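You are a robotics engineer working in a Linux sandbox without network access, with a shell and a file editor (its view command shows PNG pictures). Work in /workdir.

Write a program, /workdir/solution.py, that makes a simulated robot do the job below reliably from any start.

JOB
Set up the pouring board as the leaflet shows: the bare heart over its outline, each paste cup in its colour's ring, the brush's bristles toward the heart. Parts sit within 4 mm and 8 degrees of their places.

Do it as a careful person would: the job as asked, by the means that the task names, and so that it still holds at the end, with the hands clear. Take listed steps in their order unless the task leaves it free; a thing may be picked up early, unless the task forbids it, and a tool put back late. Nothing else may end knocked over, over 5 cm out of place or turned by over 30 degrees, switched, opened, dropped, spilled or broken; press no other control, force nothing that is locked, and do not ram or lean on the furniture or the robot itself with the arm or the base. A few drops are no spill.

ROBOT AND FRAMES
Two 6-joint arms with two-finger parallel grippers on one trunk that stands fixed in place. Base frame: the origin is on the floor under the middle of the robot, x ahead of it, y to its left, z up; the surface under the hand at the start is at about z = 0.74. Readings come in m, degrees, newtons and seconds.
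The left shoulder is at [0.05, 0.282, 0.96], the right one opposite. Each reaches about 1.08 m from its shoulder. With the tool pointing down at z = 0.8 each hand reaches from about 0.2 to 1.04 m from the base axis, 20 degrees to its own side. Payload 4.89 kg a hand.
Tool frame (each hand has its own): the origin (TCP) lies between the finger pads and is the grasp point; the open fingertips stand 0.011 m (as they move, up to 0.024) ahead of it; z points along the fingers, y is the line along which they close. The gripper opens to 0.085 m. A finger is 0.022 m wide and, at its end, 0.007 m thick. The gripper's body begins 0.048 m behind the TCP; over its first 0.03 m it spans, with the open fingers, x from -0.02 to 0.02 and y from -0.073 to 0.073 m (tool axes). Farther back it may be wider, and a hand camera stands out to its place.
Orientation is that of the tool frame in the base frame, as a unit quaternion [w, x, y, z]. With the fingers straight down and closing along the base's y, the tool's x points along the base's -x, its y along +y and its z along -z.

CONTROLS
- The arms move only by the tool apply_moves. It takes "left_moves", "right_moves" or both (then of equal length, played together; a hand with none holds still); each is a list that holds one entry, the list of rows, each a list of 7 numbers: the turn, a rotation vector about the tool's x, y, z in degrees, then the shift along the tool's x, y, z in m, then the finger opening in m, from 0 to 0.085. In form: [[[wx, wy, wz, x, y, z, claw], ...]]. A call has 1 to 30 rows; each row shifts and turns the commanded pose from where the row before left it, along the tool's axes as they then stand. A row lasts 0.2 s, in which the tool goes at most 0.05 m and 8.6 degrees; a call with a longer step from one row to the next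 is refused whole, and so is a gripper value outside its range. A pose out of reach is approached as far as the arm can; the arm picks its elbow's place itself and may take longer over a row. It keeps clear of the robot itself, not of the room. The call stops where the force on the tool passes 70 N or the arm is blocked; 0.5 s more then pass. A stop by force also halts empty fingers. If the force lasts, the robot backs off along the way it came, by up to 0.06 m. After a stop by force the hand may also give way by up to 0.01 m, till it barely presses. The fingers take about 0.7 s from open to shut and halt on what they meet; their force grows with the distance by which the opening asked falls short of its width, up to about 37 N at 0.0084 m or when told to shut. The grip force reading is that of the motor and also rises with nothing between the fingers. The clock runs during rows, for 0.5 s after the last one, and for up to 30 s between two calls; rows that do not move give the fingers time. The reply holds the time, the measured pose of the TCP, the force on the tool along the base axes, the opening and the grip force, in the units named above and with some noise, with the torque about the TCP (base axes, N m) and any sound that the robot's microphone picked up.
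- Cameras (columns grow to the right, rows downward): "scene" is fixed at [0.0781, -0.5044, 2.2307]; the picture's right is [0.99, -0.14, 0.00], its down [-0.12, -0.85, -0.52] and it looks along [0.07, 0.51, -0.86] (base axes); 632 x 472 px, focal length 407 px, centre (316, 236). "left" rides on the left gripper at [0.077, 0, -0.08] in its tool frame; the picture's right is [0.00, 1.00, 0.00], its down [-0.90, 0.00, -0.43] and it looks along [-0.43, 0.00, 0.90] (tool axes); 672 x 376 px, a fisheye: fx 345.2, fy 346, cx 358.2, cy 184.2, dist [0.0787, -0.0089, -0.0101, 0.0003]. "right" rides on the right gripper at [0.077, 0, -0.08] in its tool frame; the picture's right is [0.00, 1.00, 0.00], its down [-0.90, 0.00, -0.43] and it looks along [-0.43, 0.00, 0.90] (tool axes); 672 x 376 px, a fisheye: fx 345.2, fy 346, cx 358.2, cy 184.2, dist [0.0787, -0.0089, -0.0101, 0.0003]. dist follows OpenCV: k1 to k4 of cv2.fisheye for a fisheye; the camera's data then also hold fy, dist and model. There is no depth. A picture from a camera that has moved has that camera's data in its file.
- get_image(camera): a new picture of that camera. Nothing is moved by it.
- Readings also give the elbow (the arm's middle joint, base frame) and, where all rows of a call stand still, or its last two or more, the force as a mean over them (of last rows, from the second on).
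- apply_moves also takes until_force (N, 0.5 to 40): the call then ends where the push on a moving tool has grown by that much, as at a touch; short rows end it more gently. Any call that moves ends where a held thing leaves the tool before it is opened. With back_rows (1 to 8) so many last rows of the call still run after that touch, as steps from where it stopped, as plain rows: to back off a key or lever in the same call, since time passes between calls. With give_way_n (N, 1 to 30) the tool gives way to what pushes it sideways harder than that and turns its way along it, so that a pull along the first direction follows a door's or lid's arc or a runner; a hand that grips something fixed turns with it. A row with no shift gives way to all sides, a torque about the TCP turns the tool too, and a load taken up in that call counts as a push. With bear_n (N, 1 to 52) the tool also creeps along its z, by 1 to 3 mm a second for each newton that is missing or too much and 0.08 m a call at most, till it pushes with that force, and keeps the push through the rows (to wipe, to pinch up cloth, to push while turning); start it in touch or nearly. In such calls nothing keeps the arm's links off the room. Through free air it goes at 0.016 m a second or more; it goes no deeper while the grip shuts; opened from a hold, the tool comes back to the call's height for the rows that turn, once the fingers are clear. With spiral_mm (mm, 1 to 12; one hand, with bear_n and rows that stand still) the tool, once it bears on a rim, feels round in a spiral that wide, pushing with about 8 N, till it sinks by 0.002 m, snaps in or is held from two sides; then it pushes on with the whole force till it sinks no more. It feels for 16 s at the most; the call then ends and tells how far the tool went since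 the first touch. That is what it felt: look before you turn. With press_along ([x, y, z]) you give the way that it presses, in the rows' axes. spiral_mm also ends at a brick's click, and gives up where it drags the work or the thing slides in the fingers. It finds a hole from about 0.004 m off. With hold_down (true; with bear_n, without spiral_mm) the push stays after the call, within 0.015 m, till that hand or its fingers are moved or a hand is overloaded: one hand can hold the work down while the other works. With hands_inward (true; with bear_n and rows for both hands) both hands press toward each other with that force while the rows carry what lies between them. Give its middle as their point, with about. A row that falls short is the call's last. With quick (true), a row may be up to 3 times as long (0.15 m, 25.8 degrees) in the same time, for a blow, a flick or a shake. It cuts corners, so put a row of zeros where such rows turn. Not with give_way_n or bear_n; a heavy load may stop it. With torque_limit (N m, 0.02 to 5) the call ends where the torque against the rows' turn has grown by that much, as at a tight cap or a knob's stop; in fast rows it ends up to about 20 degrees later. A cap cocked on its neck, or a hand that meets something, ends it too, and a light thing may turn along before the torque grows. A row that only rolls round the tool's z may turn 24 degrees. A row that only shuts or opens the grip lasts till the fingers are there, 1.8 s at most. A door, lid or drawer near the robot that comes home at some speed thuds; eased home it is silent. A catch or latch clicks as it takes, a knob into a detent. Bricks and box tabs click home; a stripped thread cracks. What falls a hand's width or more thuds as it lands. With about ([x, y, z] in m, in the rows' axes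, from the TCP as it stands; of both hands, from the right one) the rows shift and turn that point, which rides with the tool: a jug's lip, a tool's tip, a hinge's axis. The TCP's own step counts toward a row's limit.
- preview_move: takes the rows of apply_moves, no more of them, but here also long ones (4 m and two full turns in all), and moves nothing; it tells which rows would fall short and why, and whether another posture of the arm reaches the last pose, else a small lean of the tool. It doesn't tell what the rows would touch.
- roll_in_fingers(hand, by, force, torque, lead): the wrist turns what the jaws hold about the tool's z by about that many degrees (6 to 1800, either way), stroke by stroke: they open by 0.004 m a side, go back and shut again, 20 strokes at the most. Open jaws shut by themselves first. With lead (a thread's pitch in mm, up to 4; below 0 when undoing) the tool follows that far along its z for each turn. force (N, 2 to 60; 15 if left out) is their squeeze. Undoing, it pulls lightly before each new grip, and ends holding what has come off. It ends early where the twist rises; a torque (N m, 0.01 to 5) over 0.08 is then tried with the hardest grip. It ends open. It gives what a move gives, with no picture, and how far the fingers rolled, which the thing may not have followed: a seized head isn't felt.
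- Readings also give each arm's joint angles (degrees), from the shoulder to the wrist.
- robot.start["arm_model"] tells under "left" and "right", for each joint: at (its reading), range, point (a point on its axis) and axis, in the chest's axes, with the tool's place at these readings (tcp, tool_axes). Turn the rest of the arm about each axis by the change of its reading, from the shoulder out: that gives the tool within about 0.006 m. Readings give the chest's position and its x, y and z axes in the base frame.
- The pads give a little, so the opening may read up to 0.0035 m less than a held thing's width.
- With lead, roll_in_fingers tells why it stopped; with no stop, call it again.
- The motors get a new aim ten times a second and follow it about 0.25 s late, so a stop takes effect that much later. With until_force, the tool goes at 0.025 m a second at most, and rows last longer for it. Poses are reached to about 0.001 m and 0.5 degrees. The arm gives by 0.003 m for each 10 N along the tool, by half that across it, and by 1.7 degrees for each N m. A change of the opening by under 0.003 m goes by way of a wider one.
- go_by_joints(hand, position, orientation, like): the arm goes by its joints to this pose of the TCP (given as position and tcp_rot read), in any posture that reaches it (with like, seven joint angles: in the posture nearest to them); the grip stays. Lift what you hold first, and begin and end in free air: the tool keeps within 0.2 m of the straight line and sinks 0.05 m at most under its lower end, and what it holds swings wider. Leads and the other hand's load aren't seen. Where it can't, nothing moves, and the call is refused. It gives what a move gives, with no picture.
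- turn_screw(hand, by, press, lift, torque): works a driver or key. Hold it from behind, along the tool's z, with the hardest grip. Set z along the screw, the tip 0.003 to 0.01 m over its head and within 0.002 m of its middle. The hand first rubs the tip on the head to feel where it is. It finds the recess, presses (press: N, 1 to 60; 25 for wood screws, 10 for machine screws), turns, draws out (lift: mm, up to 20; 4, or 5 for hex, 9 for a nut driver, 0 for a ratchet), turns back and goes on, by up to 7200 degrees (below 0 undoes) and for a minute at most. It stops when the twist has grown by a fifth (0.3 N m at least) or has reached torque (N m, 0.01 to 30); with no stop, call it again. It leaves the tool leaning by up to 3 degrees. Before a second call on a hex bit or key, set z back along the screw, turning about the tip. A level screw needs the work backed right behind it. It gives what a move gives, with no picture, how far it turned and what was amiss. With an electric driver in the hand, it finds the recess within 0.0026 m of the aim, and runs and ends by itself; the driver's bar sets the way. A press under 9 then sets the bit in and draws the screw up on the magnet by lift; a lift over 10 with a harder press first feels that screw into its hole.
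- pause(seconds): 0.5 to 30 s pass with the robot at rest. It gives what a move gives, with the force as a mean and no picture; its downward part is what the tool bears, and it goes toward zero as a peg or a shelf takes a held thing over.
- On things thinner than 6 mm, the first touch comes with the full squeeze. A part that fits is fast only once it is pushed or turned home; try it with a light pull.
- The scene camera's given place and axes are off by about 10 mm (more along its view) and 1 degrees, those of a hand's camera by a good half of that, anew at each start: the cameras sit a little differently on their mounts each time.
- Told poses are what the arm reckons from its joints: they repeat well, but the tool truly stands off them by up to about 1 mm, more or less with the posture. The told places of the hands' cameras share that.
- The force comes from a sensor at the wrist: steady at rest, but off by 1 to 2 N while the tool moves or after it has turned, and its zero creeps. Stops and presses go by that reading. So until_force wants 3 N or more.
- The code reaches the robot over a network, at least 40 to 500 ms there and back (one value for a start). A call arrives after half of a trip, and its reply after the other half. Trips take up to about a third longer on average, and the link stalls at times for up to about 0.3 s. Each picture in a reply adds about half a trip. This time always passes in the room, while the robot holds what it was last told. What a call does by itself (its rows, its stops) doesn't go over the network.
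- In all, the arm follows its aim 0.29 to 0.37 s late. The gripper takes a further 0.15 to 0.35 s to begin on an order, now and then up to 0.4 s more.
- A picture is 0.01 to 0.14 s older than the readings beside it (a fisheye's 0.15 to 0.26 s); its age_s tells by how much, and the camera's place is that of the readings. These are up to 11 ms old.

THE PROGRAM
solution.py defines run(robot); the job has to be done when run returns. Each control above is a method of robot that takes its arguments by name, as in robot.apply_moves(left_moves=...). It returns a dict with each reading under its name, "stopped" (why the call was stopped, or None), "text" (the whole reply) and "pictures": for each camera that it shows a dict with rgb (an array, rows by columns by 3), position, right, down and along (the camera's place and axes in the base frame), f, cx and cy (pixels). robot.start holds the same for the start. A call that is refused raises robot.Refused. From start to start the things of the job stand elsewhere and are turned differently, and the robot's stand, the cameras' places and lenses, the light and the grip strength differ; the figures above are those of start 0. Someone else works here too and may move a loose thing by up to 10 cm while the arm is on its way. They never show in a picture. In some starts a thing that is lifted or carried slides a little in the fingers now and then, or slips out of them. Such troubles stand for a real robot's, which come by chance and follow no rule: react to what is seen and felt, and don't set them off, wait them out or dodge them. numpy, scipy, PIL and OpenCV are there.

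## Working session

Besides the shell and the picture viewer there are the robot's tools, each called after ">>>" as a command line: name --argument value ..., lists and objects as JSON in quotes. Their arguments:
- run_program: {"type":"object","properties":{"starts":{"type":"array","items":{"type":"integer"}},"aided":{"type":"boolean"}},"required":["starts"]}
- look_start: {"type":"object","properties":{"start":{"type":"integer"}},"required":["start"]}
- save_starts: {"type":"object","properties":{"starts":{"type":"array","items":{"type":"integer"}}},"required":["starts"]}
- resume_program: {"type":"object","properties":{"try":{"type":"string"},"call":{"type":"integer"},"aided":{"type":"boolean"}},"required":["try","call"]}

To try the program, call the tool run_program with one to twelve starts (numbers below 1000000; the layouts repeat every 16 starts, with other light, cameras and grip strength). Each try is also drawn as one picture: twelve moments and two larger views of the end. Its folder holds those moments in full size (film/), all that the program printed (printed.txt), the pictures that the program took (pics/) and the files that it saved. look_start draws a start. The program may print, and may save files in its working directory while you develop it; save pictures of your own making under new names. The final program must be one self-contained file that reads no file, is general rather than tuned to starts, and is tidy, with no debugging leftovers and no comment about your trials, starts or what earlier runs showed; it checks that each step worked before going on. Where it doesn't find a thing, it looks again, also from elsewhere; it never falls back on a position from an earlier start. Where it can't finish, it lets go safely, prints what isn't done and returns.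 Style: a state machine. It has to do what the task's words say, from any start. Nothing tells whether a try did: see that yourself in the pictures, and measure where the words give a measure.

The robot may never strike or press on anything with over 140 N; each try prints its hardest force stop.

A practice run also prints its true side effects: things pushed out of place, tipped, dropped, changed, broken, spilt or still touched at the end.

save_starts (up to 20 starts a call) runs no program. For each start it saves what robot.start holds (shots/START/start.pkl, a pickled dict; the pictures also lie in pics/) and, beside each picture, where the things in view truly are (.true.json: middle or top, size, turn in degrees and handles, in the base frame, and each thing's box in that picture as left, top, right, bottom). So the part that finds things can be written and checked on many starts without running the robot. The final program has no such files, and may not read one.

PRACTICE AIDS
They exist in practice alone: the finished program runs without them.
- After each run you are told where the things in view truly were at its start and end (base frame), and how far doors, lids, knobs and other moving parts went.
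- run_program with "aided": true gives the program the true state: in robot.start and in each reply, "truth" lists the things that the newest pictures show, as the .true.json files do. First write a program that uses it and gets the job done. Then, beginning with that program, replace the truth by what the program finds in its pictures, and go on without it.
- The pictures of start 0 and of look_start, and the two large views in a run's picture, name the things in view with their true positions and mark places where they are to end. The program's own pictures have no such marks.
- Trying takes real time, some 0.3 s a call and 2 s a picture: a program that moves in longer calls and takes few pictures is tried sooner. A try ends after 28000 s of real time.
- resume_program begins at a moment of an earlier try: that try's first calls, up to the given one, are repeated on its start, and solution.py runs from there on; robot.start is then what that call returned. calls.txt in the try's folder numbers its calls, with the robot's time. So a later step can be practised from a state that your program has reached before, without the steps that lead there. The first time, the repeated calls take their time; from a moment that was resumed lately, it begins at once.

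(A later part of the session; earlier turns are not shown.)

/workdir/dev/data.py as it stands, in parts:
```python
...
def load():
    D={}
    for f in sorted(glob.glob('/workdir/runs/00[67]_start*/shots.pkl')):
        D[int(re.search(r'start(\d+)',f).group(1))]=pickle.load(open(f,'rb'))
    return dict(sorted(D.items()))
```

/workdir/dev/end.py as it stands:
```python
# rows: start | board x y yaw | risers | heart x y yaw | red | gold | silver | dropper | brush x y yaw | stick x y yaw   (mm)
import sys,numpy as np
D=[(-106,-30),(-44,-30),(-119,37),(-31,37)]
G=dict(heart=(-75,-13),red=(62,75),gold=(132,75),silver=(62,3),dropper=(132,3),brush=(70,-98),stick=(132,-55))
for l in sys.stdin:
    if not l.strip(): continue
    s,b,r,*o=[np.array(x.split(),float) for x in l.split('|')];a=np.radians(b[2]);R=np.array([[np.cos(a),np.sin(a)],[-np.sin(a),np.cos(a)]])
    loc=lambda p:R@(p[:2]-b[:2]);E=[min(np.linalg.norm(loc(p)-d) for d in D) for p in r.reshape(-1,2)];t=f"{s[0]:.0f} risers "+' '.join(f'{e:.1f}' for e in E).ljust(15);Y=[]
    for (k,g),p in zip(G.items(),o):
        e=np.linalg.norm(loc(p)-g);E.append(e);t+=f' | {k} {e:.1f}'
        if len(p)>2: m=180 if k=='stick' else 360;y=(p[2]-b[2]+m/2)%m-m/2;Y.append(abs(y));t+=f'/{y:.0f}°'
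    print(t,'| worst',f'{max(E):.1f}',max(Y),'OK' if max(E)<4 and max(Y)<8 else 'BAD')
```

>>> run_program --starts '[158,159,160,161,162,163,164,165,166,167,168,169]' --aided false

```text
start 158: the program ran to its end; ended at 679 s after 341 calls; force stops 0; side effects: none; picture: runs/032_start158/film.png
truly, at the start (base frame, m): pouring board middle [0.582, 0.098, 0.761], turned -4.0 degrees; small riser cup middle [0.659, -0.35, 0.76], turned -178.0 degrees; small riser cup middle [0.705, -0.242, 0.76], turned -6.0 degrees; small riser cup middle [0.474, -0.304, 0.76], turned 23.0 degrees; small riser cup middle [0.813, -0.277, 0.76], turned 79.0 degrees; bare plywood heart middle [0.714, 0.354, 0.775], turned -84.0 degrees; red paste cup middle [0.577, -0.129, 0.768], turned -20.0 degrees; gold paste cup middle [0.47, -0.212, 0.768], turned -11.0 degrees; silver paste cup middle [0.733, -0.325, 0.768], turned -85.0 degrees; alcohol dropper middle [0.768, -0.204, 0.789], turned 178.0 degrees; dabbing brush middle [0.473, 0.375, 0.768], turned -87.0 degrees; upright stir stick middle [0.509, 0.292, 0.809], turned -87.0 degrees; board rest middle [0.719, 0.354, 0.756], turned -92.0 degrees; pouring leaflet middle [0.92, 0.066, 0.873], turned -91.0 degrees; brush holder middle [0.487, 0.355, 0.76], turned -87.0 degrees; pendant box middle [0.695, -0.505, 0.748], turned -97.0 degrees
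truly, at the end (base frame, m): pouring board middle [0.582, 0.098, 0.761], turned -4.0 degrees; small riser cup middle [0.465, 0.142, 0.774], turned -137.0 degrees; small riser cup middle [0.536, 0.073, 0.774], turned 20.0 degrees; small riser cup middle [0.473, 0.075, 0.774], turned 65.0 degrees; bare plywood heart middle [0.506, 0.089, 0.797], turned -3.0 degrees; red paste cup middle [0.649, 0.17, 0.782], turned 7.0 degrees; gold paste cup middle [0.718, 0.165, 0.782], turned 31.0 degrees; silver paste cup middle [0.645, 0.098, 0.782], turned -46.0 degrees; alcohol dropper middle [0.713, 0.093, 0.803], turned -156.0 degrees; dabbing brush middle [0.645, -0.004, 0.77], turned -4.0 degrees; upright stir stick middle [0.712, 0.035, 0.811], turned 176.0 degrees; purple heart paperweight middle [0.573, -0.505, 0.748], turned -80.0 degrees; brush holder middle [0.487, 0.355, 0.76], turned -87.0 degrees; pink mailer left front ear middle [0.516, -0.673, 0.741], turned to -0.0 degrees (shut 90.0, open 0.0); pink mailer left inner wall middle [0.595, -0.599, 0.741], turned to -0.0 degrees (shut 90.0, open 0.0); puzzle piece middle [0.621, 0.573, 0.752], turned 10.0 degrees
truly, parts that move: pink mailer left front ear turns from 90 (shut) to 0 (open) degrees: -0 at the start, -0 to -0 on the way, -0 at the end; pink mailer left inner wall turns from 90 (shut) to 0 (open) degrees: -0 at the start, -0 to -0 on the way, -0 at the end; pink mailer left wall top turns from 90 (shut) to 0 (open) degrees: -0 at the start, -0 to -0 on the way, -0 at the end; pink mailer left outer wall turns from 90 (shut) to 0 (open) degrees: -0 at the start, -0 to -0 on the way, -0 at the end; pink mailer left lid wing turns from 90 (shut) to 0 (open) degrees: 0 at the start, 0 to 0 on the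 way, 0 at the end
APPROACH: the silver paste cup is not where it was
The pouring board is set up.

start 159: the program ran to its end; ended at 880 s after 274 calls; force stops 0; side effects: none; picture: runs/032_start159/film.png
truly, at the start (base frame, m): pouring board middle [0.849, 0.114, 0.761], turned -91.0 degrees; small riser cup middle [0.6, -0.044, 0.76], turned -11.0 degrees; small riser cup middle [0.912, -0.231, 0.76], turned -43.0 degrees; small riser cup middle [0.655, -0.23, 0.76], turned 167.0 degrees; small riser cup middle [0.958, -0.145, 0.76], turned 113.0 degrees; bare plywood heart middle [0.879, 0.418, 0.775], turned -81.0 degrees; red paste cup middle [1.083, -0.195, 0.768], turned 119.0 degrees; gold paste cup middle [0.768, -0.156, 0.768], turned 154.0 degrees; silver paste cup middle [0.856, -0.139, 0.768], turned 108.0 degrees; alcohol dropper middle [0.753, -0.231, 0.789], turned -66.0 degrees; dabbing brush middle [0.606, 0.316, 0.768], turned -72.0 degrees; upright stir stick middle [0.663, 0.246, 0.809], turned -72.0 degrees; brush holder middle [0.624, 0.301, 0.76], turned -72.0 degrees; purple heart paperweight middle [0.723, -0.455, 0.748], turned -80.0 degrees; pink mailer left inner wall middle [0.745, -0.549, 0.741], turned to -0.0 degrees (shut 90.0, open 0.0); pink mailer left front ear middle [0.666, -0.623, 0.741], turned to -0.0 degrees (shut 90.0, open 0.0)
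truly, at the end (base frame, m): pouring board middle [0.849, 0.114, 0.761], turned -91.0 degrees; small riser cup middle [0.82, 0.158, 0.774], turned 4.0 degrees; small riser cup middle [0.862, 0.016, 0.786], turned -27.0 degrees; small riser cup middle [0.655, -0.23, 0.76], turned 167.0 degrees; small riser cup middle [0.886, 0.144, 0.774], turned 134.0 degrees; bare plywood heart middle [0.879, 0.418, 0.775], turned -81.0 degrees; red paste cup middle [1.083, -0.195, 0.768], turned 119.0 degrees; gold paste cup middle [0.768, -0.156, 0.768], turned 154.0 degrees; silver paste cup middle [0.856, -0.139, 0.768], turned 108.0 degrees; dabbing brush middle [0.606, 0.316, 0.768], turned -72.0 degrees; upright stir stick middle [0.663, 0.246, 0.809], turned -72.0 degrees; pink mailer left front ear middle [0.666, -0.623, 0.741], turned to -0.0 degrees (shut 90.0, open 0.0)
truly, parts that move: pink mailer left inner wall turns from 90 (shut) to 0 (open) degrees: -0 at the start, -0 to -0 on the way, -0 at the end; pink mailer left front ear turns from 90 (shut) to 0 (open) degrees: -0 at the start, -0 to -0 on the way, -0 at the end; pink mailer left wall top turns from 90 (shut) to 0 (open) degrees: -0 at the start, -0 to -0 on the way, -0 at the end; pink mailer front wall turns from 90 (shut) to 0 (open) degrees: 0 at the start, 0 to 0 on the way, 0 at the end; pink mailer left lid wing turns from 90 (shut) to 0 (open) degrees: 0 at the start, 0 to 0 on the way, 0 at the end
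CARRY: the right arm stopped in row 14 (right hand): the held thing left the tool; the commanded pose is now the measured one
CARRY: the right arm stopped in row 17 (right hand): the held thing left the tool; the commanded pose is now the measured one
CARRY: the riser cup 2 has slipped out of the fingers
Not found: riser cup 2
Not done: riser cup 2, riser cup 4, heart, silver paste cup, gold paste cup, red paste cup, dropper, brush, stir stick

start 160: the program ran to its end; ended at 1009 s after 460 calls; force stops 0; side effects: none; picture: runs/032_start160/film.png
truly, at the start (base frame, m): pouring board middle [0.618, 0.189, 0.761], turned 170.0 degrees; small riser cup middle [0.731, -0.075, 0.76], turned 154.0 degrees; small riser cup middle [0.674, -0.172, 0.76], turned -7.0 degrees; small riser cup middle [0.435, -0.028, 0.76], turned 86.0 degrees; small riser cup middle [0.865, -0.105, 0.76], turned -49.0 degrees; bare plywood heart middle [0.769, 0.492, 0.775], turned -90.0 degrees; red paste cup middle [0.845, -0.227, 0.768], turned 6.0 degrees; gold paste cup middle [0.465, -0.223, 0.768], turned -94.0 degrees; silver paste cup middle [0.601, -0.165, 0.768], turned 91.0 degrees; alcohol dropper middle [0.774, -0.22, 0.789], turned 43.0 degrees; dabbing brush middle [0.573, 0.489, 0.768], turned -69.0 degrees; upright stir stick middle [0.632, 0.421, 0.809], turned -69.0 degrees; purple heart paperweight middle [0.623, -0.405, 0.748], turned -80.0 degrees; pink mailer left inner wall middle [0.645, -0.499, 0.741], turned to -0.0 degrees (shut 90.0, open 0.0); pendant box middle [0.745, -0.405, 0.748], turned -97.0 degrees; pink mailer left wall top middle [0.645, -0.53, 0.741], turned to -0.0 degrees (shut 90.0, open 0.0)
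truly, at the end (base frame, m): pouring board middle [0.618, 0.189, 0.761], turned 170.0 degrees; small riser cup middle [0.729, 0.132, 0.774], turned 164.0 degrees; small riser cup middle [0.727, 0.201, 0.774], turned 28.0 degrees; small riser cup middle [0.644, 0.148, 0.774], turned 91.0 degrees; small riser cup middle [0.667, 0.211, 0.774], turned -28.0 degrees; bare plywood heart middle [0.695, 0.19, 0.797], turned 170.0 degrees; red paste cup middle [0.545, 0.125, 0.782], turned 42.0 degrees; gold paste cup middle [0.474, 0.138, 0.782], turned -58.0 degrees; silver paste cup middle [0.557, 0.197, 0.782], turned 125.0 degrees; alcohol dropper middle [0.487, 0.21, 0.803], turned 81.0 degrees; dabbing brush middle [0.567, 0.298, 0.77], turned 170.0 degrees; upright stir stick middle [0.496, 0.266, 0.811], turned -10.0 degrees; pink mailer left front ear middle [0.566, -0.573, 0.741], turned to -0.0 degrees (shut 90.0, open 0.0); brush holder middle [0.593, 0.475, 0.76], turned -69.0 degrees; pink mailer front wall middle [0.565, -0.68, 0.741], turned to 0.0 degrees (shut 90.0, open 0.0); pink mailer left wall top middle [0.645, -0.53, 0.741], turned to -0.0 degrees (shut 90.0, open 0.0)
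truly, parts that move: pink mailer left inner wall turns from 90 (shut) to 0 (open) degrees: -0 at the start, -0 to -0 on the way, -0 at the end; pink mailer left wall top turns from 90 (shut) to 0 (open) degrees: -0 at the start, -0 to -0 on the way, -0 at the end; pink mailer left front ear turns from 90 (shut) to 0 (open) degrees: -0 at the start, -0 to -0 on the way, -0 at the end; pink mailer front wall turns from 90 (shut) to 0 (open) degrees: 0 at the start, 0 to 0 on the way, 0 at the end; pink mailer left lid wing turns from 90 (shut) to 0 (open) degrees: 0 at the start, 0 to 0 on the way, 0 at the end; pink mailer left outer wall turns from 90 (shut) to 0 (open) degrees: -0 at the start, -0 to -0 on the way, -0 at the end
APPROACH: the riser cup 2 is not where it was
CARRY: the right arm stopped in row 17 (right hand): the held thing left the tool; the commanded pose is now the measured one
The pouring board is set up.

start 161: the program ran to its end; ended at 810 s after 349 calls; force stops 0; side effects: none; picture: runs/032_start161/film.png
truly, at the start (base frame, m): pouring board middle [0.775, 0.11, 0.761], turned -90.0 degrees; small riser cup middle [0.558, 0.041, 0.76], turned -86.0 degrees; small riser cup middle [0.619, -0.219, 0.76], turned -65.0 degrees; small riser cup middle [0.862, -0.254, 0.76], turned -49.0 degrees; small riser cup middle [0.668, -0.107, 0.76], turned -81.0 degrees; bare plywood heart middle [0.814, 0.426, 0.775], turned -88.0 degrees; red paste cup middle [0.538, -0.189, 0.768], turned -180.0 degrees; gold paste cup middle [0.732, -0.273, 0.768], turned 87.0 degrees; silver paste cup middle [0.802, -0.159, 0.768], turned 78.0 degrees; alcohol dropper middle [1.013, -0.27, 0.789], turned 156.0 degrees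; dabbing brush middle [0.537, 0.3, 0.768], turned -56.0 degrees; upright stir stick middle [0.61, 0.247, 0.809], turned -56.0 degrees; brush holder middle [0.559, 0.29, 0.76], turned -56.0 degrees; purple heart paperweight middle [0.673, -0.455, 0.748], turned -80.0 degrees; pendant box middle [0.795, -0.455, 0.748], turned -97.0 degrees; pink mailer left inner wall middle [0.695, -0.549, 0.741], turned to -0.0 degrees (shut 90.0, open 0.0)
truly, at the end (base frame, m): pouring board middle [0.775, 0.109, 0.761], turned -90.0 degrees; small riser cup middle [0.812, 0.14, 0.774], turned -68.0 degrees; small riser cup middle [0.746, 0.215, 0.774], turned -36.0 degrees; small riser cup middle [0.746, 0.154, 0.774], turned -66.0 degrees; bare plywood heart middle [0.76, 0.183, 0.797], turned -90.0 degrees; red paste cup middle [0.849, 0.047, 0.782], turned -150.0 degrees; gold paste cup middle [0.85, -0.022, 0.782], turned 103.0 degrees; silver paste cup middle [0.778, 0.047, 0.782], turned 93.0 degrees; alcohol dropper middle [0.778, -0.024, 0.803], turned -173.0 degrees; dabbing brush middle [0.677, 0.04, 0.77], turned -90.0 degrees; upright stir stick middle [0.72, -0.024, 0.811], turned -90.0 degrees; pink mailer left front ear middle [0.616, -0.623, 0.741], turned to -0.0 degrees (shut 90.0, open 0.0); purple heart paperweight middle [0.673, -0.455, 0.748], turned -80.0 degrees; brush holder middle [0.559, 0.29, 0.76], turned -56.0 degrees; pink mailer left inner wall middle [0.695, -0.549, 0.741], turned to -0.0 degrees (shut 90.0, open 0.0); pink mailer left wall top middle [0.695, -0.58, 0.741], turned to -0.0 degrees (shut 90.0, open 0.0)
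truly, parts that move: pink mailer left inner wall turns from 90 (shut) to 0 (open) degrees: -0 at the start, -0 to -0 on the way, -0 at the end; pink mailer left front ear turns from 90 (shut) to 0 (open) degrees: -0 at the start, -0 to -0 on the way, -0 at the end; pink mailer left wall top turns from 90 (shut) to 0 (open) degrees: -0 at the start, -0 to -0 on the way, -0 at the end; pink mailer left lid wing turns from 90 (shut) to 0 (open) degrees: 0 at the start, 0 to 0 on the way, 0 at the end
APPROACH: the riser cup 1 is not where it was
The pouring board is set up.

start 162: the program ran to its end; ended at 1024 s after 404 calls; force stops 0; side effects: none; picture: runs/032_start162/film.png
truly, at the start (base frame, m): pouring board middle [0.719, 0.214, 0.761], turned -88.0 degrees; small riser cup middle [0.553, 0.234, 0.76], turned 100.0 degrees; small riser cup middle [0.543, 0.142, 0.76], turned 24.0 degrees; small riser cup middle [0.676, -0.031, 0.76], turned 175.0 degrees; small riser cup middle [0.616, -0.164, 0.76], turned -24.0 degrees; bare plywood heart middle [0.797, 0.527, 0.775], turned -109.0 degrees; red paste cup middle [0.463, -0.165, 0.768], turned 127.0 degrees; gold paste cup middle [0.539, -0.048, 0.768], turned 15.0 degrees; silver paste cup middle [0.957, -0.149, 0.768], turned -123.0 degrees; alcohol dropper middle [0.788, -0.104, 0.789], turned 177.0 degrees; dabbing brush middle [0.509, 0.46, 0.768], turned -95.0 degrees; upright stir stick middle [0.532, 0.374, 0.809], turned -95.0 degrees; purple heart paperweight middle [0.623, -0.355, 0.748], turned -80.0 degrees; brush holder middle [0.519, 0.439, 0.76], turned -95.0 degrees; pendant box middle [0.745, -0.355, 0.748], turned -97.0 degrees; pink mailer left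 inner wall middle [0.645, -0.449, 0.741], turned to -0.0 degrees (shut 90.0, open 0.0)
truly, at the end (base frame, m): pouring board middle [0.72, 0.214, 0.761], turned -88.0 degrees; small riser cup middle [0.688, 0.257, 0.774], turned 103.0 degrees; small riser cup middle [0.687, 0.319, 0.774], turned 41.0 degrees; small riser cup middle [0.756, 0.247, 0.774], turned -168.0 degrees; bare plywood heart middle [0.704, 0.29, 0.797], turned -89.0 degrees; red paste cup middle [0.797, 0.154, 0.782], turned 159.0 degrees; gold paste cup middle [0.8, 0.084, 0.782], turned 32.0 degrees; silver paste cup middle [0.724, 0.152, 0.782], turned -92.0 degrees; alcohol dropper middle [0.727, 0.083, 0.803], turned -166.0 degrees; dabbing brush middle [0.625, 0.141, 0.77], turned -88.0 degrees; upright stir stick middle [0.668, 0.079, 0.811], turned -87.0 degrees; brush holder middle [0.521, 0.439, 0.76], turned -96.0 degrees; pink mailer left front ear middle [0.566, -0.523, 0.741], turned to -0.0 degrees (shut 90.0, open 0.0); pink mailer front wall middle [0.565, -0.63, 0.741], turned to 0.0 degrees (shut 90.0, open 0.0); pink mailer left outer wall middle [0.645, -0.513, 0.741], turned to -0.0 degrees (shut 90.0, open 0.0); pink mailer left wall top middle [0.645, -0.48, 0.741], turned to -0.0 degrees (shut 90.0, open 0.0)
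truly, parts that move: pink mailer left inner wall turns from 90 (shut) to 0 (open) degrees: -0 at the start, -0 to -0 on the way, -0 at the end; pink mailer left front ear turns from 90 (shut) to 0 (open) degrees: -0 at the start, -0 to -0 on the way, -0 at the end; pink mailer front wall turns from 90 (shut) to 0 (open) degrees: 0 at the start, 0 to 0 on the way, 0 at the end; pink mailer left outer wall turns from 90 (shut) to 0 (open) degrees: -0 at the start, -0 to -0 on the way, -0 at the end; pink mailer left wall top turns from 90 (shut) to 0 (open) degrees: -0 at the start, -0 to -0 on the way, -0 at the end
The pouring board is set up.

start 163: the program ran to its end; ended at 682 s after 329 calls; force stops 0; side effects: none; picture: runs/032_start163/film.png
truly, at the start (base frame, m): pouring board middle [0.46, 0.214, 0.761], turned 164.0 degrees; small riser cup middle [0.512, -0.172, 0.76], turned 77.0 degrees; small riser cup middle [0.5, -0.017, 0.76], turned -79.0 degrees; small riser cup middle [0.903, -0.066, 0.76], turned 113.0 degrees; small riser cup middle [0.791, -0.059, 0.76], turned -142.0 degrees; bare plywood heart middle [0.664, 0.535, 0.775], turned -87.0 degrees; red paste cup middle [0.652, -0.016, 0.768], turned -108.0 degrees; gold paste cup middle [0.599, -0.119, 0.768], turned -167.0 degrees; silver paste cup middle [0.759, -0.148, 0.768], turned -69.0 degrees; alcohol dropper middle [0.683, -0.178, 0.789], turned -167.0 degrees; dabbing brush middle [0.506, 0.509, 0.768], turned -98.0 degrees; upright stir stick middle [0.525, 0.421, 0.809], turned -98.0 degrees; pendant box middle [0.645, -0.355, 0.748], turned -97.0 degrees; purple heart paperweight middle [0.523, -0.355, 0.748], turned -80.0 degrees; pink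 mailer left inner wall middle [0.545, -0.449, 0.741], turned to -0.0 degrees (shut 90.0, open 0.0); pink mailer left wall top middle [0.545, -0.48, 0.741], turned to -0.0 degrees (shut 90.0, open 0.0)
truly, at the end (base frame, m): pouring board middle [0.46, 0.214, 0.761], turned 164.0 degrees; small riser cup middle [0.481, 0.171, 0.774], turned 90.0 degrees; small riser cup middle [0.563, 0.147, 0.774], turned -64.0 degrees; small riser cup middle [0.512, 0.232, 0.774], turned 84.0 degrees; bare plywood heart middle [0.536, 0.207, 0.797], turned 165.0 degrees; red paste cup middle [0.38, 0.159, 0.782], turned -79.0 degrees; gold paste cup middle [0.312, 0.178, 0.782], turned -123.0 degrees; silver paste cup middle [0.4, 0.229, 0.782], turned -25.0 degrees; alcohol dropper middle [0.332, 0.249, 0.803], turned -123.0 degrees; dabbing brush middle [0.421, 0.328, 0.77], turned 164.0 degrees; upright stir stick middle [0.346, 0.303, 0.811], turned 164.0 degrees; pink mailer left front ear middle [0.466, -0.523, 0.741], turned to -0.0 degrees (shut 90.0, open 0.0); brush holder middle [0.516, 0.487, 0.76], turned -99.0 degrees; pink mailer front wall middle [0.465, -0.63, 0.741], turned to 0.0 degrees (shut 90.0, open 0.0); pink mailer left outer wall middle [0.545, -0.513, 0.741], turned to -0.0 degrees (shut 90.0, open 0.0); pink mailer left wall top middle [0.545, -0.48, 0.741], turned to -0.0 degrees (shut 90.0, open 0.0)
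truly, parts that move: pink mailer left inner wall turns from 90 (shut) to 0 (open) degrees: -0 at the start, -0 to -0 on the way, -0 at the end; pink mailer left wall top turns from 90 (shut) to 0 (open) degrees: -0 at the start, -0 to -0 on the way, -0 at the end; pink mailer left front ear turns from 90 (shut) to 0 (open) degrees: -0 at the start, -0 to -0 on the way, -0 at the end; pink mailer front wall turns from 90 (shut) to 0 (open) degrees: 0 at the start, 0 to 0 on the way, 0 at the end; pink mailer left outer wall turns from 90 (shut) to 0 (open) degrees: -0 at the start, -0 to -0 on the way, -0 at the end
The pouring board is set up.

start 164: the program ran to its end; ended at 814 s after 390 calls; force stops 0; side effects: none; picture: runs/032_start164/film.png
truly, at the start (base frame, m): pouring board middle [0.797, 0.061, 0.761], turned -87.0 degrees; small riser cup middle [0.623, -0.316, 0.76], turned 54.0 degrees; small riser cup middle [0.505, -0.125, 0.76], turned 128.0 degrees; small riser cup middle [1.059, -0.301, 0.76], turned -29.0 degrees; small riser cup middle [0.838, -0.242, 0.76], turned -105.0 degrees; bare plywood heart middle [0.823, 0.366, 0.775], turned -81.0 degrees; red paste cup middle [0.708, -0.2, 0.768], turned 176.0 degrees; gold paste cup middle [0.582, -0.034, 0.768], turned 143.0 degrees; silver paste cup middle [0.603, 0.153, 0.768], turned -67.0 degrees; alcohol dropper middle [0.705, -0.275, 0.789], turned 86.0 degrees; dabbing brush middle [0.535, 0.343, 0.768], turned -65.0 degrees; upright stir stick middle [0.6, 0.28, 0.809], turned -65.0 degrees; purple heart paperweight middle [0.673, -0.505, 0.748], turned -80.0 degrees; brush holder middle [0.555, 0.33, 0.76], turned -65.0 degrees; pink mailer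 left inner wall middle [0.695, -0.599, 0.741], turned to -0.0 degrees (shut 90.0, open 0.0); pendant box middle [0.795, -0.505, 0.748], turned -97.0 degrees
truly, at the end (base frame, m): pouring board middle [0.797, 0.061, 0.761], turned -87.0 degrees; small riser cup middle [0.762, 0.165, 0.774], turned 134.0 degrees; small riser cup middle [0.764, 0.103, 0.774], turned 147.0 degrees; small riser cup middle [0.828, 0.184, 0.774], turned 4.0 degrees; small riser cup middle [0.832, 0.094, 0.774], turned -87.0 degrees; bare plywood heart middle [0.78, 0.135, 0.797], turned -87.0 degrees; red paste cup middle [0.875, 0.003, 0.782], turned -166.0 degrees; gold paste cup middle [0.879, -0.068, 0.782], turned 132.0 degrees; silver paste cup middle [0.804, -0.001, 0.782], turned -78.0 degrees; alcohol dropper middle [0.807, -0.071, 0.803], turned 104.0 degrees; dabbing brush middle [0.703, -0.015, 0.77], turned -87.0 degrees; upright stir stick middle [0.75, -0.077, 0.811], turned -87.0 degrees; brush holder middle [0.555, 0.33, 0.76], turned -65.0 degrees; pink mailer left front ear middle [0.616, -0.673, 0.741], turned to -0.0 degrees (shut 90.0, open 0.0); purple heart paperweight middle [0.673, -0.505, 0.748], turned -80.0 degrees; pink mailer left inner wall middle [0.695, -0.599, 0.741], turned to -0.0 degrees (shut 90.0, open 0.0)
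truly, parts that move: pink mailer left inner wall turns from 90 (shut) to 0 (open) degrees: -0 at the start, -0 to -0 on the way, -0 at the end; pink mailer left front ear turns from 90 (shut) to 0 (open) degrees: -0 at the start, -0 to -0 on the way, -0 at the end; pink mailer left wall top turns from 90 (shut) to 0 (open) degrees: -0 at the start, -0 to -0 on the way, -0 at the end; pink mailer left outer wall turns from 90 (shut) to 0 (open) degrees: -0 at the start, -0 to -0 on the way, -0 at the end; pink mailer left back ear turns from 90 (shut) to 0 (open) degrees: 0 at the start, 0 to 0 on the way, 0 at the end
The pouring board is set up.

start 165: the program ran to its end; ended at 740 s after 365 calls; force stops 0; side effects: none; picture: runs/032_start165/film.png
truly, at the start (base frame, m): pouring board middle [0.641, 0.212, 0.761], turned -93.0 degrees; small riser cup middle [0.452, 0.303, 0.76], turned 11.0 degrees; small riser cup middle [0.378, -0.05, 0.76], turned -131.0 degrees; small riser cup middle [0.886, -0.069, 0.76], turned 27.0 degrees; small riser cup middle [0.772, -0.192, 0.76], turned -154.0 degrees; bare plywood heart middle [0.664, 0.503, 0.775], turned -87.0 degrees; red paste cup middle [0.753, -0.071, 0.768], turned 45.0 degrees; gold paste cup middle [0.512, -0.106, 0.768], turned -120.0 degrees; silver paste cup middle [0.41, 0.097, 0.768], turned -50.0 degrees; alcohol dropper middle [0.906, -0.15, 0.789], turned -28.0 degrees; dabbing brush middle [0.513, 0.518, 0.768], turned -88.0 degrees; upright stir stick middle [0.547, 0.435, 0.809], turned -88.0 degrees; pouring leaflet middle [0.886, 0.224, 0.873], turned -92.0 degrees; purple heart paperweight middle [0.523, -0.355, 0.748], turned -80.0 degrees; pendant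 box middle [0.645, -0.355, 0.748], turned -97.0 degrees; board rest middle [0.669, 0.503, 0.756], turned -95.0 degrees
truly, at the end (base frame, m): pouring board middle [0.64, 0.211, 0.761], turned -93.0 degrees; small riser cup middle [0.616, 0.319, 0.774], turned 8.0 degrees; small riser cup middle [0.612, 0.257, 0.774], turned -59.0 degrees; bare plywood heart middle [0.631, 0.286, 0.797], turned -94.0 degrees; red paste cup middle [0.711, 0.145, 0.782], turned 57.0 degrees; gold paste cup middle [0.707, 0.074, 0.782], turned -94.0 degrees; silver paste cup middle [0.639, 0.148, 0.782], turned -38.0 degrees; alcohol dropper middle [0.634, 0.08, 0.803], turned -29.0 degrees; dabbing brush middle [0.539, 0.147, 0.77], turned -93.0 degrees; upright stir stick middle [0.577, 0.08, 0.811], turned -93.0 degrees; pink mailer left front ear middle [0.466, -0.523, 0.741], turned to -0.0 degrees (shut 90.0, open 0.0); brush holder middle [0.526, 0.498, 0.76], turned -88.0 degrees; pink mailer front wall middle [0.465, -0.63, 0.741], turned to 0.0 degrees (shut 90.0, open 0.0); pink mailer left outer wall middle [0.545, -0.513, 0.741], turned to -0.0 degrees (shut 90.0, open 0.0); pink mailer left wall top middle [0.545, -0.48, 0.741], turned to -0.0 degrees (shut 90.0, open 0.0); pink mailer left inner wall middle [0.545, -0.449, 0.741], turned to -0.0 degrees (shut 90.0, open 0.0)
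truly, parts that move: pink mailer left front ear turns from 90 (shut) to 0 (open) degrees: -0 at the start, -0 to -0 on the way, -0 at the end; pink mailer front wall turns from 90 (shut) to 0 (open) degrees: 0 at the start, 0 to 0 on the way, 0 at the end; pink mailer left outer wall turns from 90 (shut) to 0 (open) degrees: -0 at the start, -0 to -0 on the way, -0 at the end; pink mailer left wall top turns from 90 (shut) to 0 (open) degrees: -0 at the start, -0 to -0 on the way, -0 at the end; pink mailer left inner wall turns from 90 (shut) to 0 (open) degrees: -0 at the start, -0 to -0 on the way, -0 at the end; pink mailer left lid wing turns from 90 (shut) to 0 (open) degrees: 0 at the start, 0 to 0 on the way, 0 at the end; pink mailer left back ear turns from 90 (shut) to 0 (open) degrees: 0 at the start, 0 to 0 on the way, 0 at the end; pink mailer back wall turns from 90 (shut) to 0 (open) degrees: -0 at the start, -0 to -0 on the way, -0 at the end
The pouring board is set up.

start 166: the program ran to its end; ended at 690 s after 328 calls; force stops 0; side effects: none; picture: runs/032_start166/film.png
truly, at the start (base frame, m): pouring board middle [0.73, 0.109, 0.761], turned -91.0 degrees; small riser cup middle [0.53, 0.097, 0.76], turned -122.0 degrees; small riser cup middle [0.738, -0.213, 0.76], turned 13.0 degrees; small riser cup middle [0.823, -0.155, 0.76], turned -127.0 degrees; small riser cup middle [0.697, -0.123, 0.76], turned -141.0 degrees; bare plywood heart middle [0.752, 0.404, 0.775], turned -88.0 degrees; red paste cup middle [0.459, -0.071, 0.768], turned 131.0 degrees; gold paste cup middle [0.764, -0.302, 0.768], turned -125.0 degrees; silver paste cup middle [0.575, -0.156, 0.768], turned 83.0 degrees; alcohol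 dropper middle [0.919, -0.148, 0.789], turned -140.0 degrees; dabbing brush middle [0.531, 0.426, 0.768], turned -101.0 degrees; upright stir stick middle [0.547, 0.337, 0.809], turned -101.0 degrees; purple heart paperweight middle [0.623, -0.455, 0.748], turned -80.0 degrees; pendant box middle [0.745, -0.455, 0.748], turned -97.0 degrees; pink mailer left inner wall middle [0.645, -0.549, 0.741], turned to -0.0 degrees (shut 90.0, open 0.0); pink mailer left wall top middle [0.645, -0.58, 0.741], turned to -0.0 degrees (shut 90.0, open 0.0)
truly, at the end (base frame, m): pouring board middle [0.73, 0.109, 0.761], turned -91.0 degrees; small riser cup middle [0.701, 0.154, 0.774], turned -107.0 degrees; small riser cup middle [0.702, 0.216, 0.774], turned -34.0 degrees; small riser cup middle [0.768, 0.141, 0.774], turned -127.0 degrees; bare plywood heart middle [0.718, 0.186, 0.797], turned -91.0 degrees; red paste cup middle [0.805, 0.047, 0.782], turned 131.0 degrees; gold paste cup middle [0.804, -0.023, 0.782], turned -111.0 degrees; silver paste cup middle [0.732, 0.048, 0.782], turned 112.0 degrees; alcohol dropper middle [0.731, -0.023, 0.803], turned -126.0 degrees; dabbing brush middle [0.632, 0.041, 0.77], turned -91.0 degrees; upright stir stick middle [0.673, -0.024, 0.811], turned -91.0 degrees; brush holder middle [0.54, 0.404, 0.76], turned -101.0 degrees; pink mailer left front ear middle [0.566, -0.623, 0.741], turned to -0.0 degrees (shut 90.0, open 0.0); purple heart paperweight middle [0.623, -0.455, 0.748], turned -80.0 degrees; pink mailer left inner wall middle [0.645, -0.549, 0.741], turned to -0.0 degrees (shut 90.0, open 0.0); pink mailer left wall top middle [0.645, -0.58, 0.741], turned to -0.0 degrees (shut 90.0, open 0.0)
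truly, parts that move: pink mailer left inner wall turns from 90 (shut) to 0 (open) degrees: -0 at the start, -0 to -0 on the way, -0 at the end; pink mailer left wall top turns from 90 (shut) to 0 (open) degrees: -0 at the start, -0 to -0 on the way, -0 at the end; pink mailer left front ear turns from 90 (shut) to 0 (open) degrees: -0 at the start, -0 to -0 on the way, -0 at the end; pink mailer left outer wall turns from 90 (shut) to 0 (open) degrees: -0 at the start, -0 to -0 on the way, -0 at the end; pink mailer front wall turns from 90 (shut) to 0 (open) degrees: 0 at the start, 0 to 0 on the way, 0 at the end; pink mailer left back ear turns from 90 (shut) to 0 (open) degrees: 0 at the start, 0 to 0 on the way, 0 at the end; pink mailer left lid wing turns from 90 (shut) to 0 (open) degrees: 0 at the start, 0 to 0 on the way, 0 at the end
The pouring board is set up.

start 167: the program ran to its end; ended at 868 s after 414 calls; force stops 0; side effects: none; picture: runs/032_start167/film.png
truly, at the start (base frame, m): pouring board middle [0.753, 0.132, 0.761], turned 12.0 degrees; small riser cup middle [0.506, -0.134, 0.76], turned 50.0 degrees; small riser cup middle [0.664, -0.076, 0.76], turned 72.0 degrees; small riser cup middle [1.069, -0.183, 0.76], turned -46.0 degrees; small riser cup middle [0.843, -0.259, 0.76], turned 175.0 degrees; bare plywood heart middle [0.865, 0.44, 0.775], turned -85.0 degrees; red paste cup middle [0.714, -0.225, 0.768], turned 161.0 degrees; gold paste cup middle [0.931, -0.253, 0.768], turned -145.0 degrees; silver paste cup middle [0.892, -0.149, 0.768], turned -83.0 degrees; alcohol dropper middle [0.827, -0.129, 0.789], turned -77.0 degrees; dabbing brush middle [0.612, 0.419, 0.768], turned -110.0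 degrees; upright stir stick middle [0.613, 0.329, 0.809], turned -110.0 degrees; purple heart paperweight middle [0.723, -0.455, 0.748], turned -80.0 degrees; pendant box middle [0.845, -0.455, 0.748], turned -97.0 degrees; pink mailer left inner wall middle [0.745, -0.549, 0.741], turned to -0.0 degrees (shut 90.0, open 0.0); brush holder middle [0.617, 0.396, 0.76], turned -110.0 degrees
truly, at the end (base frame, m): pouring board middle [0.753, 0.132, 0.761], turned 12.0 degrees; small riser cup middle [0.629, 0.144, 0.774], turned 76.0 degrees; small riser cup middle [0.655, 0.081, 0.774], turned 85.0 degrees; small riser cup middle [0.715, 0.163, 0.774], turned 26.0 degrees; small riser cup middle [0.716, 0.093, 0.774], turned -151.0 degrees; bare plywood heart middle [0.684, 0.104, 0.797], turned 12.0 degrees; red paste cup middle [0.799, 0.218, 0.782], turned -172.0 degrees; gold paste cup middle [0.868, 0.233, 0.782], turned -148.0 degrees; silver paste cup middle [0.814, 0.146, 0.782], turned -57.0 degrees; alcohol dropper middle [0.882, 0.162, 0.803], turned -21.0 degrees; dabbing brush middle [0.839, 0.049, 0.77], turned 12.0 degrees; upright stir stick middle [0.895, 0.105, 0.811], turned -168.0 degrees; brush holder middle [0.617, 0.396, 0.76], turned -110.0 degrees; pink mailer left front ear middle [0.666, -0.623, 0.741], turned to -0.0 degrees (shut 90.0, open 0.0)
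truly, parts that move: pink mailer left inner wall turns from 90 (shut) to 0 (open) degrees: -0 at the start, -0 to -0 on the way, -0 at the end; pink mailer left front ear turns from 90 (shut) to 0 (open) degrees: -0 at the start, -0 to -0 on the way, -0 at the end; pink mailer left outer wall turns from 90 (shut) to 0 (open) degrees: -0 at the start, -0 to -0 on the way, -0 at the end; pink mailer left wall top turns from 90 (shut) to 0 (open) degrees: -0 at the start, -0 to -0 on the way, -0 at the end; pink mailer left lid wing turns from 90 (shut) to 0 (open) degrees: 0 at the start, 0 to 0 on the way, 0 at the end
The pouring board is set up.

start 168: the program ran to its end; ended at 755 s after 356 calls; force stops 0; side effects: none; picture: runs/032_start168/film.png
truly, at the start (base frame, m): pouring board middle [0.706, 0.166, 0.761], turned -91.0 degrees; small riser cup middle [0.513, 0.176, 0.76], turned 166.0 degrees; small riser cup middle [0.508, -0.152, 0.76], turned -6.0 degrees; small riser cup middle [0.75, -0.076, 0.76], turned 89.0 degrees; small riser cup middle [0.704, -0.192, 0.76], turned -91.0 degrees; bare plywood heart middle [0.757, 0.484, 0.775], turned -83.0 degrees; red paste cup middle [0.787, -0.161, 0.768], turned 61.0 degrees; gold paste cup middle [0.596, -0.177, 0.768], turned -56.0 degrees; silver paste cup middle [0.512, 0.043, 0.768], turned 14.0 degrees; alcohol dropper middle [0.928, -0.116, 0.789], turned -67.0 degrees; dabbing brush middle [0.471, 0.395, 0.768], turned -76.0 degrees; upright stir stick middle [0.523, 0.321, 0.809], turned -76.0 degrees; pendant box middle [0.695, -0.405, 0.748], turned -97.0 degrees; purple heart paperweight middle [0.573, -0.405, 0.748], turned -80.0 degrees; brush holder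 middle [0.489, 0.379, 0.76], turned -76.0 degrees; pink mailer left inner wall middle [0.595, -0.499, 0.741], turned to -0.0 degrees (shut 90.0, open 0.0)
truly, at the end (base frame, m): pouring board middle [0.706, 0.166, 0.761], turned -91.0 degrees; small riser cup middle [0.677, 0.211, 0.774], turned 165.0 degrees; small riser cup middle [0.678, 0.272, 0.774], turned 37.0 degrees; small riser cup middle [0.744, 0.197, 0.774], turned 118.0 degrees; small riser cup middle [0.746, 0.284, 0.774], turned -62.0 degrees; bare plywood heart middle [0.694, 0.241, 0.797], turned -91.0 degrees; red paste cup middle [0.78, 0.103, 0.782], turned 74.0 degrees; gold paste cup middle [0.779, 0.033, 0.782], turned -42.0 degrees; silver paste cup middle [0.709, 0.103, 0.782], turned 28.0 degrees; alcohol dropper middle [0.705, 0.034, 0.803], turned 1.0 degrees; dabbing brush middle [0.607, 0.098, 0.77], turned -92.0 degrees; upright stir stick middle [0.648, 0.033, 0.811], turned -91.0 degrees; pink mailer left front ear middle [0.516, -0.573, 0.741], turned to -0.0 degrees (shut 90.0, open 0.0); brush holder middle [0.489, 0.379, 0.76], turned -76.0 degrees; pink mailer left wall top middle [0.595, -0.53, 0.741], turned to -0.0 degrees (shut 90.0, open 0.0); pink mailer left inner wall middle [0.595, -0.499, 0.741], turned to -0.0 degrees (shut 90.0, open 0.0)
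truly, parts that move: pink mailer left inner wall turns from 90 (shut) to 0 (open) degrees: -0 at the start, -0 to -0 on the way, -0 at the end; pink mailer left front ear turns from 90 (shut) to 0 (open) degrees: -0 at the start, -0 to -0 on the way, -0 at the end; pink mailer left wall top turns from 90 (shut) to 0 (open) degrees: -0 at the start, -0 to -0 on the way, -0 at the end; pink mailer left outer wall turns from 90 (shut) to 0 (open) degrees: -0 at the start, -0 to -0 on the way, -0 at the end
SET_DOWN: the dropper has slipped out of the fingers
The pouring board is set up.

start 169: the program ran to its end; ended at 776 s after 358 calls; force stops 0; side effects: none; picture: runs/032_start169/film.png
truly, at the start (base frame, m): pouring board middle [0.775, 0.16, 0.761], turned -90.0 degrees; small riser cup middle [0.577, 0.111, 0.76], turned -171.0 degrees; small riser cup middle [0.559, -0.031, 0.76], turned 158.0 degrees; small riser cup middle [0.583, -0.154, 0.76], turned -95.0 degrees; small riser cup middle [0.904, -0.102, 0.76], turned 125.0 degrees; bare plywood heart middle [0.821, 0.469, 0.775], turned -80.0 degrees; red paste cup middle [0.787, -0.117, 0.768], turned -126.0 degrees; gold paste cup middle [0.703, -0.184, 0.768], turned -180.0 degrees; silver paste cup middle [1.078, -0.16, 0.768], turned -143.0 degrees; alcohol dropper middle [0.812, -0.207, 0.789], turned -20.0 degrees; dabbing brush middle [0.52, 0.366, 0.768], turned -78.0 degrees; upright stir stick middle [0.569, 0.29, 0.809], turned -78.0 degrees; brush holder middle [0.537, 0.349, 0.76], turned -78.0 degrees; purple heart paperweight middle [0.673, -0.405, 0.748], turned -80.0 degrees; board rest middle [0.826, 0.47, 0.756], turned -88.0 degrees; pink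 mailer left inner wall middle [0.695, -0.499, 0.741], turned to -0.0 degrees (shut 90.0, open 0.0)
truly, at the end (base frame, m): pouring board middle [0.775, 0.16, 0.761], turned -90.0 degrees; small riser cup middle [0.745, 0.205, 0.774], turned -155.0 degrees; small riser cup middle [0.812, 0.192, 0.774], turned -171.0 degrees; small riser cup middle [0.745, 0.266, 0.774], turned -49.0 degrees; small riser cup middle [0.812, 0.279, 0.774], turned 129.0 degrees; bare plywood heart middle [0.762, 0.235, 0.797], turned -90.0 degrees; red paste cup middle [0.85, 0.098, 0.782], turned -111.0 degrees; gold paste cup middle [0.85, 0.028, 0.782], turned -164.0 degrees; silver paste cup middle [0.778, 0.098, 0.782], turned -113.0 degrees; alcohol dropper middle [0.778, 0.028, 0.803], turned -2.0 degrees; dabbing brush middle [0.677, 0.09, 0.77], turned -90.0 degrees; upright stir stick middle [0.72, 0.026, 0.811], turned -90.0 degrees; pink mailer left front ear middle [0.616, -0.573, 0.741], turned to -0.0 degrees (shut 90.0, open 0.0); brush holder middle [0.537, 0.349, 0.76], turned -78.0 degrees; pink mailer front wall middle [0.615, -0.68, 0.741], turned to 0.0 degrees (shut 90.0, open 0.0); purple heart paperweight middle [0.673, -0.405, 0.748], turned -80.0 degrees
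truly, parts that move: pink mailer left inner wall turns from 90 (shut) to 0 (open) degrees: -0 at the start, -0 to -0 on the way, -0 at the end; pink mailer left front ear turns from 90 (shut) to 0 (open) degrees: -0 at the start, -0 to -0 on the way, -0 at the end; pink mailer front wall turns from 90 (shut) to 0 (open) degrees: 0 at the start, 0 to 0 on the way, 0 at the end; pink mailer left wall top turns from 90 (shut) to 0 (open) degrees: -0 at the start, -0 to -0 on the way, -0 at the end; pink mailer left outer wall turns from 90 (shut) to 0 (open) degrees: -0 at the start, -0 to -0 on the way, -0 at the end; pink mailer left back ear turns from 90 (shut) to 0 (open) degrees: 0 at the start, 0 to 0 on the way, 0 at the end
APPROACH: the riser cup 3 is not where it was
The pouring board is set up.
```

```bash
cd /workdir/dev; python -c "
import pickle;print(pickle.load(open('/tmp/yaws.pkl','rb')))" | cut -c1-600; python end.py <<'E'
158|582 98 -4|465 142 536 73 473 75|506 89 -3|649 170|718 165|645 98|713 93|645 -4 -4|712 35 176
160|618 189 170|729 132 727 201 644 148 667 211|695 190 170|545 125|474 138|557 197|487 210|567 298 170|496 266 -10
161|775 109 -90|812 140 746 215 746 154|760 183 -90|849 47|850 -22|778 47|778 -24|677 40 -90|720 -24 -90
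162|720 214 -88|688 257 687 319 756 247|704 290 -89|797 154|800 84|724 152|727 83|625 141 -88|668 79 -87
163|460 214 164|481 171 563 147 512 232|536 207 165|380 159|312 178|400 229|332 249|421 328 164|346 303 164
164|797 61 -87|762 165 764 103 828 184 832 94|780 135 -87|875 3|879 -68|804 -1|807 -71|703 -15 -87|750 -77 -87
165|640 211 -93|616 319 612 257|631 286 -94|711 145|707 74|639 148|634 80|539 147 -93|577 80 -93
166|730 109 -91|701 154 702 216 768 141|718 186 -91|805 47|804 -23|732 48|731 -23|632 41 -91|673 -24 -91
167|753 132 12|629 144 655 81 715 163 716 93|684 104 12|799 218|868 233|814 146|882 162|839 49 12|895 105 -168
168|706 166 -91|677 211 678 272 744 197 746 284|694 241 -91|780 103|779 33|709 103|705 34|607 98 -92|648 33 -91
169|775 160 -90|745 205 812 192 745 266 812 279|762 235 -90|850 98|850 28|778 98|778 28|677 90 -90|720 26 -90
E
cd ../runs/032_start159; ls . pics | head -20; ls pics | wc -l; ls pics | tail -70 | grep png | tr '\n' ' '
```

```text
{4: np.float64(-1.5170575425941615), 5: np.float64(-1.62144916351079), 9: np.float64(-1.5703704107586596), 12: np.float64(0.27033176679272153), 13: np.float64(-1.6115704952800942), 3: np.float64(2.8644698441240966), 8: np.float64(-1.5915769754673916), 10: np.float64(-1.5705830377468355), 11: np.float64(-3.106064736764107), 14: np.float64(-0.06136255670317029), 15: np.float64(-1.583695972598424), 2: np.float64(-1.5386381674747636), 6: np.float64(-1.5829974987746231), 7: np.float64(0.20384449672470567), 0: np.float64(2.968417776643323), 1: np.float64(-1.5702167811700551)}
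158 risers 1.5 1.9 1.3     | heart 1.3/1° | red 1.5 | gold 1.7 | silver 1.6 | dropper 1.5 | brush 0.6/0° | stick 2.4/0° | worst 2.4 1.0 OK
160 risers 0.3 1.1 2.1 0.5 | heart 1.5/0° | red 1.4 | gold 1.0 | silver 0.6 | dropper 1.1 | brush 1.0/0° | stick 1.6/0° | worst 2.1 0.0 OK
161 risers 0.0 1.0 1.4     | heart 2.2/0° | red 1.0 | gold 1.0 | silver 0.0 | dropper 1.0 | brush 1.0/0° | stick 1.0/0° | worst 2.2 0.0 OK
162 risers 0.5 0.7 0.7     | heart 1.5/-1° | red 0.7 | gold 0.8 | silver 1.2 | dropper 1.0 | brush 0.6/0° | stick 2.0/1° | worst 2.0 1.0 OK
163 risers 1.8 1.8 1.9     | heart 1.2/1° | red 0.3 | gold 0.5 | silver 0.9 | dropper 1.5 | brush 1.4/0° | stick 2.3/0° | worst 2.3 1.0 OK
164 risers 0.6 0.8 2.2 0.3 | heart 0.2/0° | red 0.1 | gold 1.1 | silver 0.8 | dropper 0.4 | brush 1.0/0° | stick 3.5/0° | worst 3.5 0.0 OK
165 risers 0.7 0.6         | heart 0.6/-1° | red 0.7 | gold 1.6 | silver 1.2 | dropper 2.3 | brush 0.9/0° | stick 2.4/0° | worst 2.4 1.0 OK
166 risers 0.5 0.5 1.7     | heart 1.8/0° | red 1.7 | gold 1.8 | silver 1.0 | dropper 0.3 | brush 1.2/0° | stick 2.0/0° | worst 2.0 0.0 OK
167 risers 0.6 0.7 1.3 0.5 | heart 1.7/0° | red 1.0 | gold 1.5 | silver 2.1 | dropper 0.6 | brush 3.3/0° | stick 1.6/0° | worst 3.3 0.0 OK
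168 risers 0.5 0.5 0.8 1.0 | heart 0.4/0° | red 0.3 | gold 0.4 | silver 1.4 | dropper 1.7 | brush 0.3/-1° | stick 2.1/0° | worst 2.1 1.0 OK
169 risers 1.0 1.0 0.0 0.0 | heart 0.0/0° | red 0.0 | gold 0.0 | silver 0.0 | dropper 0.0 | brush 0.0/0° | stick 2.0/0° | worst 2.0 0.0 OK
.:
calls.txt
film
film.png
pics
printed.txt
solution.py

pics:
000_left.json
000_left.png
000_right.json
000_right.png
000_scene.json
000_scene.png
002_right.json
002_right.png
005_right.json
005_right.png
009_left.json
156
190_left.png 193_left.png 200_right.png 202_right.png 204_right.png 207_right.png 209_right.png 211_right.png 215_right.png 220_left.png 222_left.png 228_right.png 233_left.png 235_left.png 241_right.png 246_left.png 248_left.png 254_right.png 259_left.png 261_left.png 267_right.png 272_left.png 274_left.png 280_right.png 285_left.png 288_left.png 294_right.png 296_right.png 298_right.png 302_right.png 304_right.png 306_right.png 309_right.png 311_right.png 313_right.png 
```

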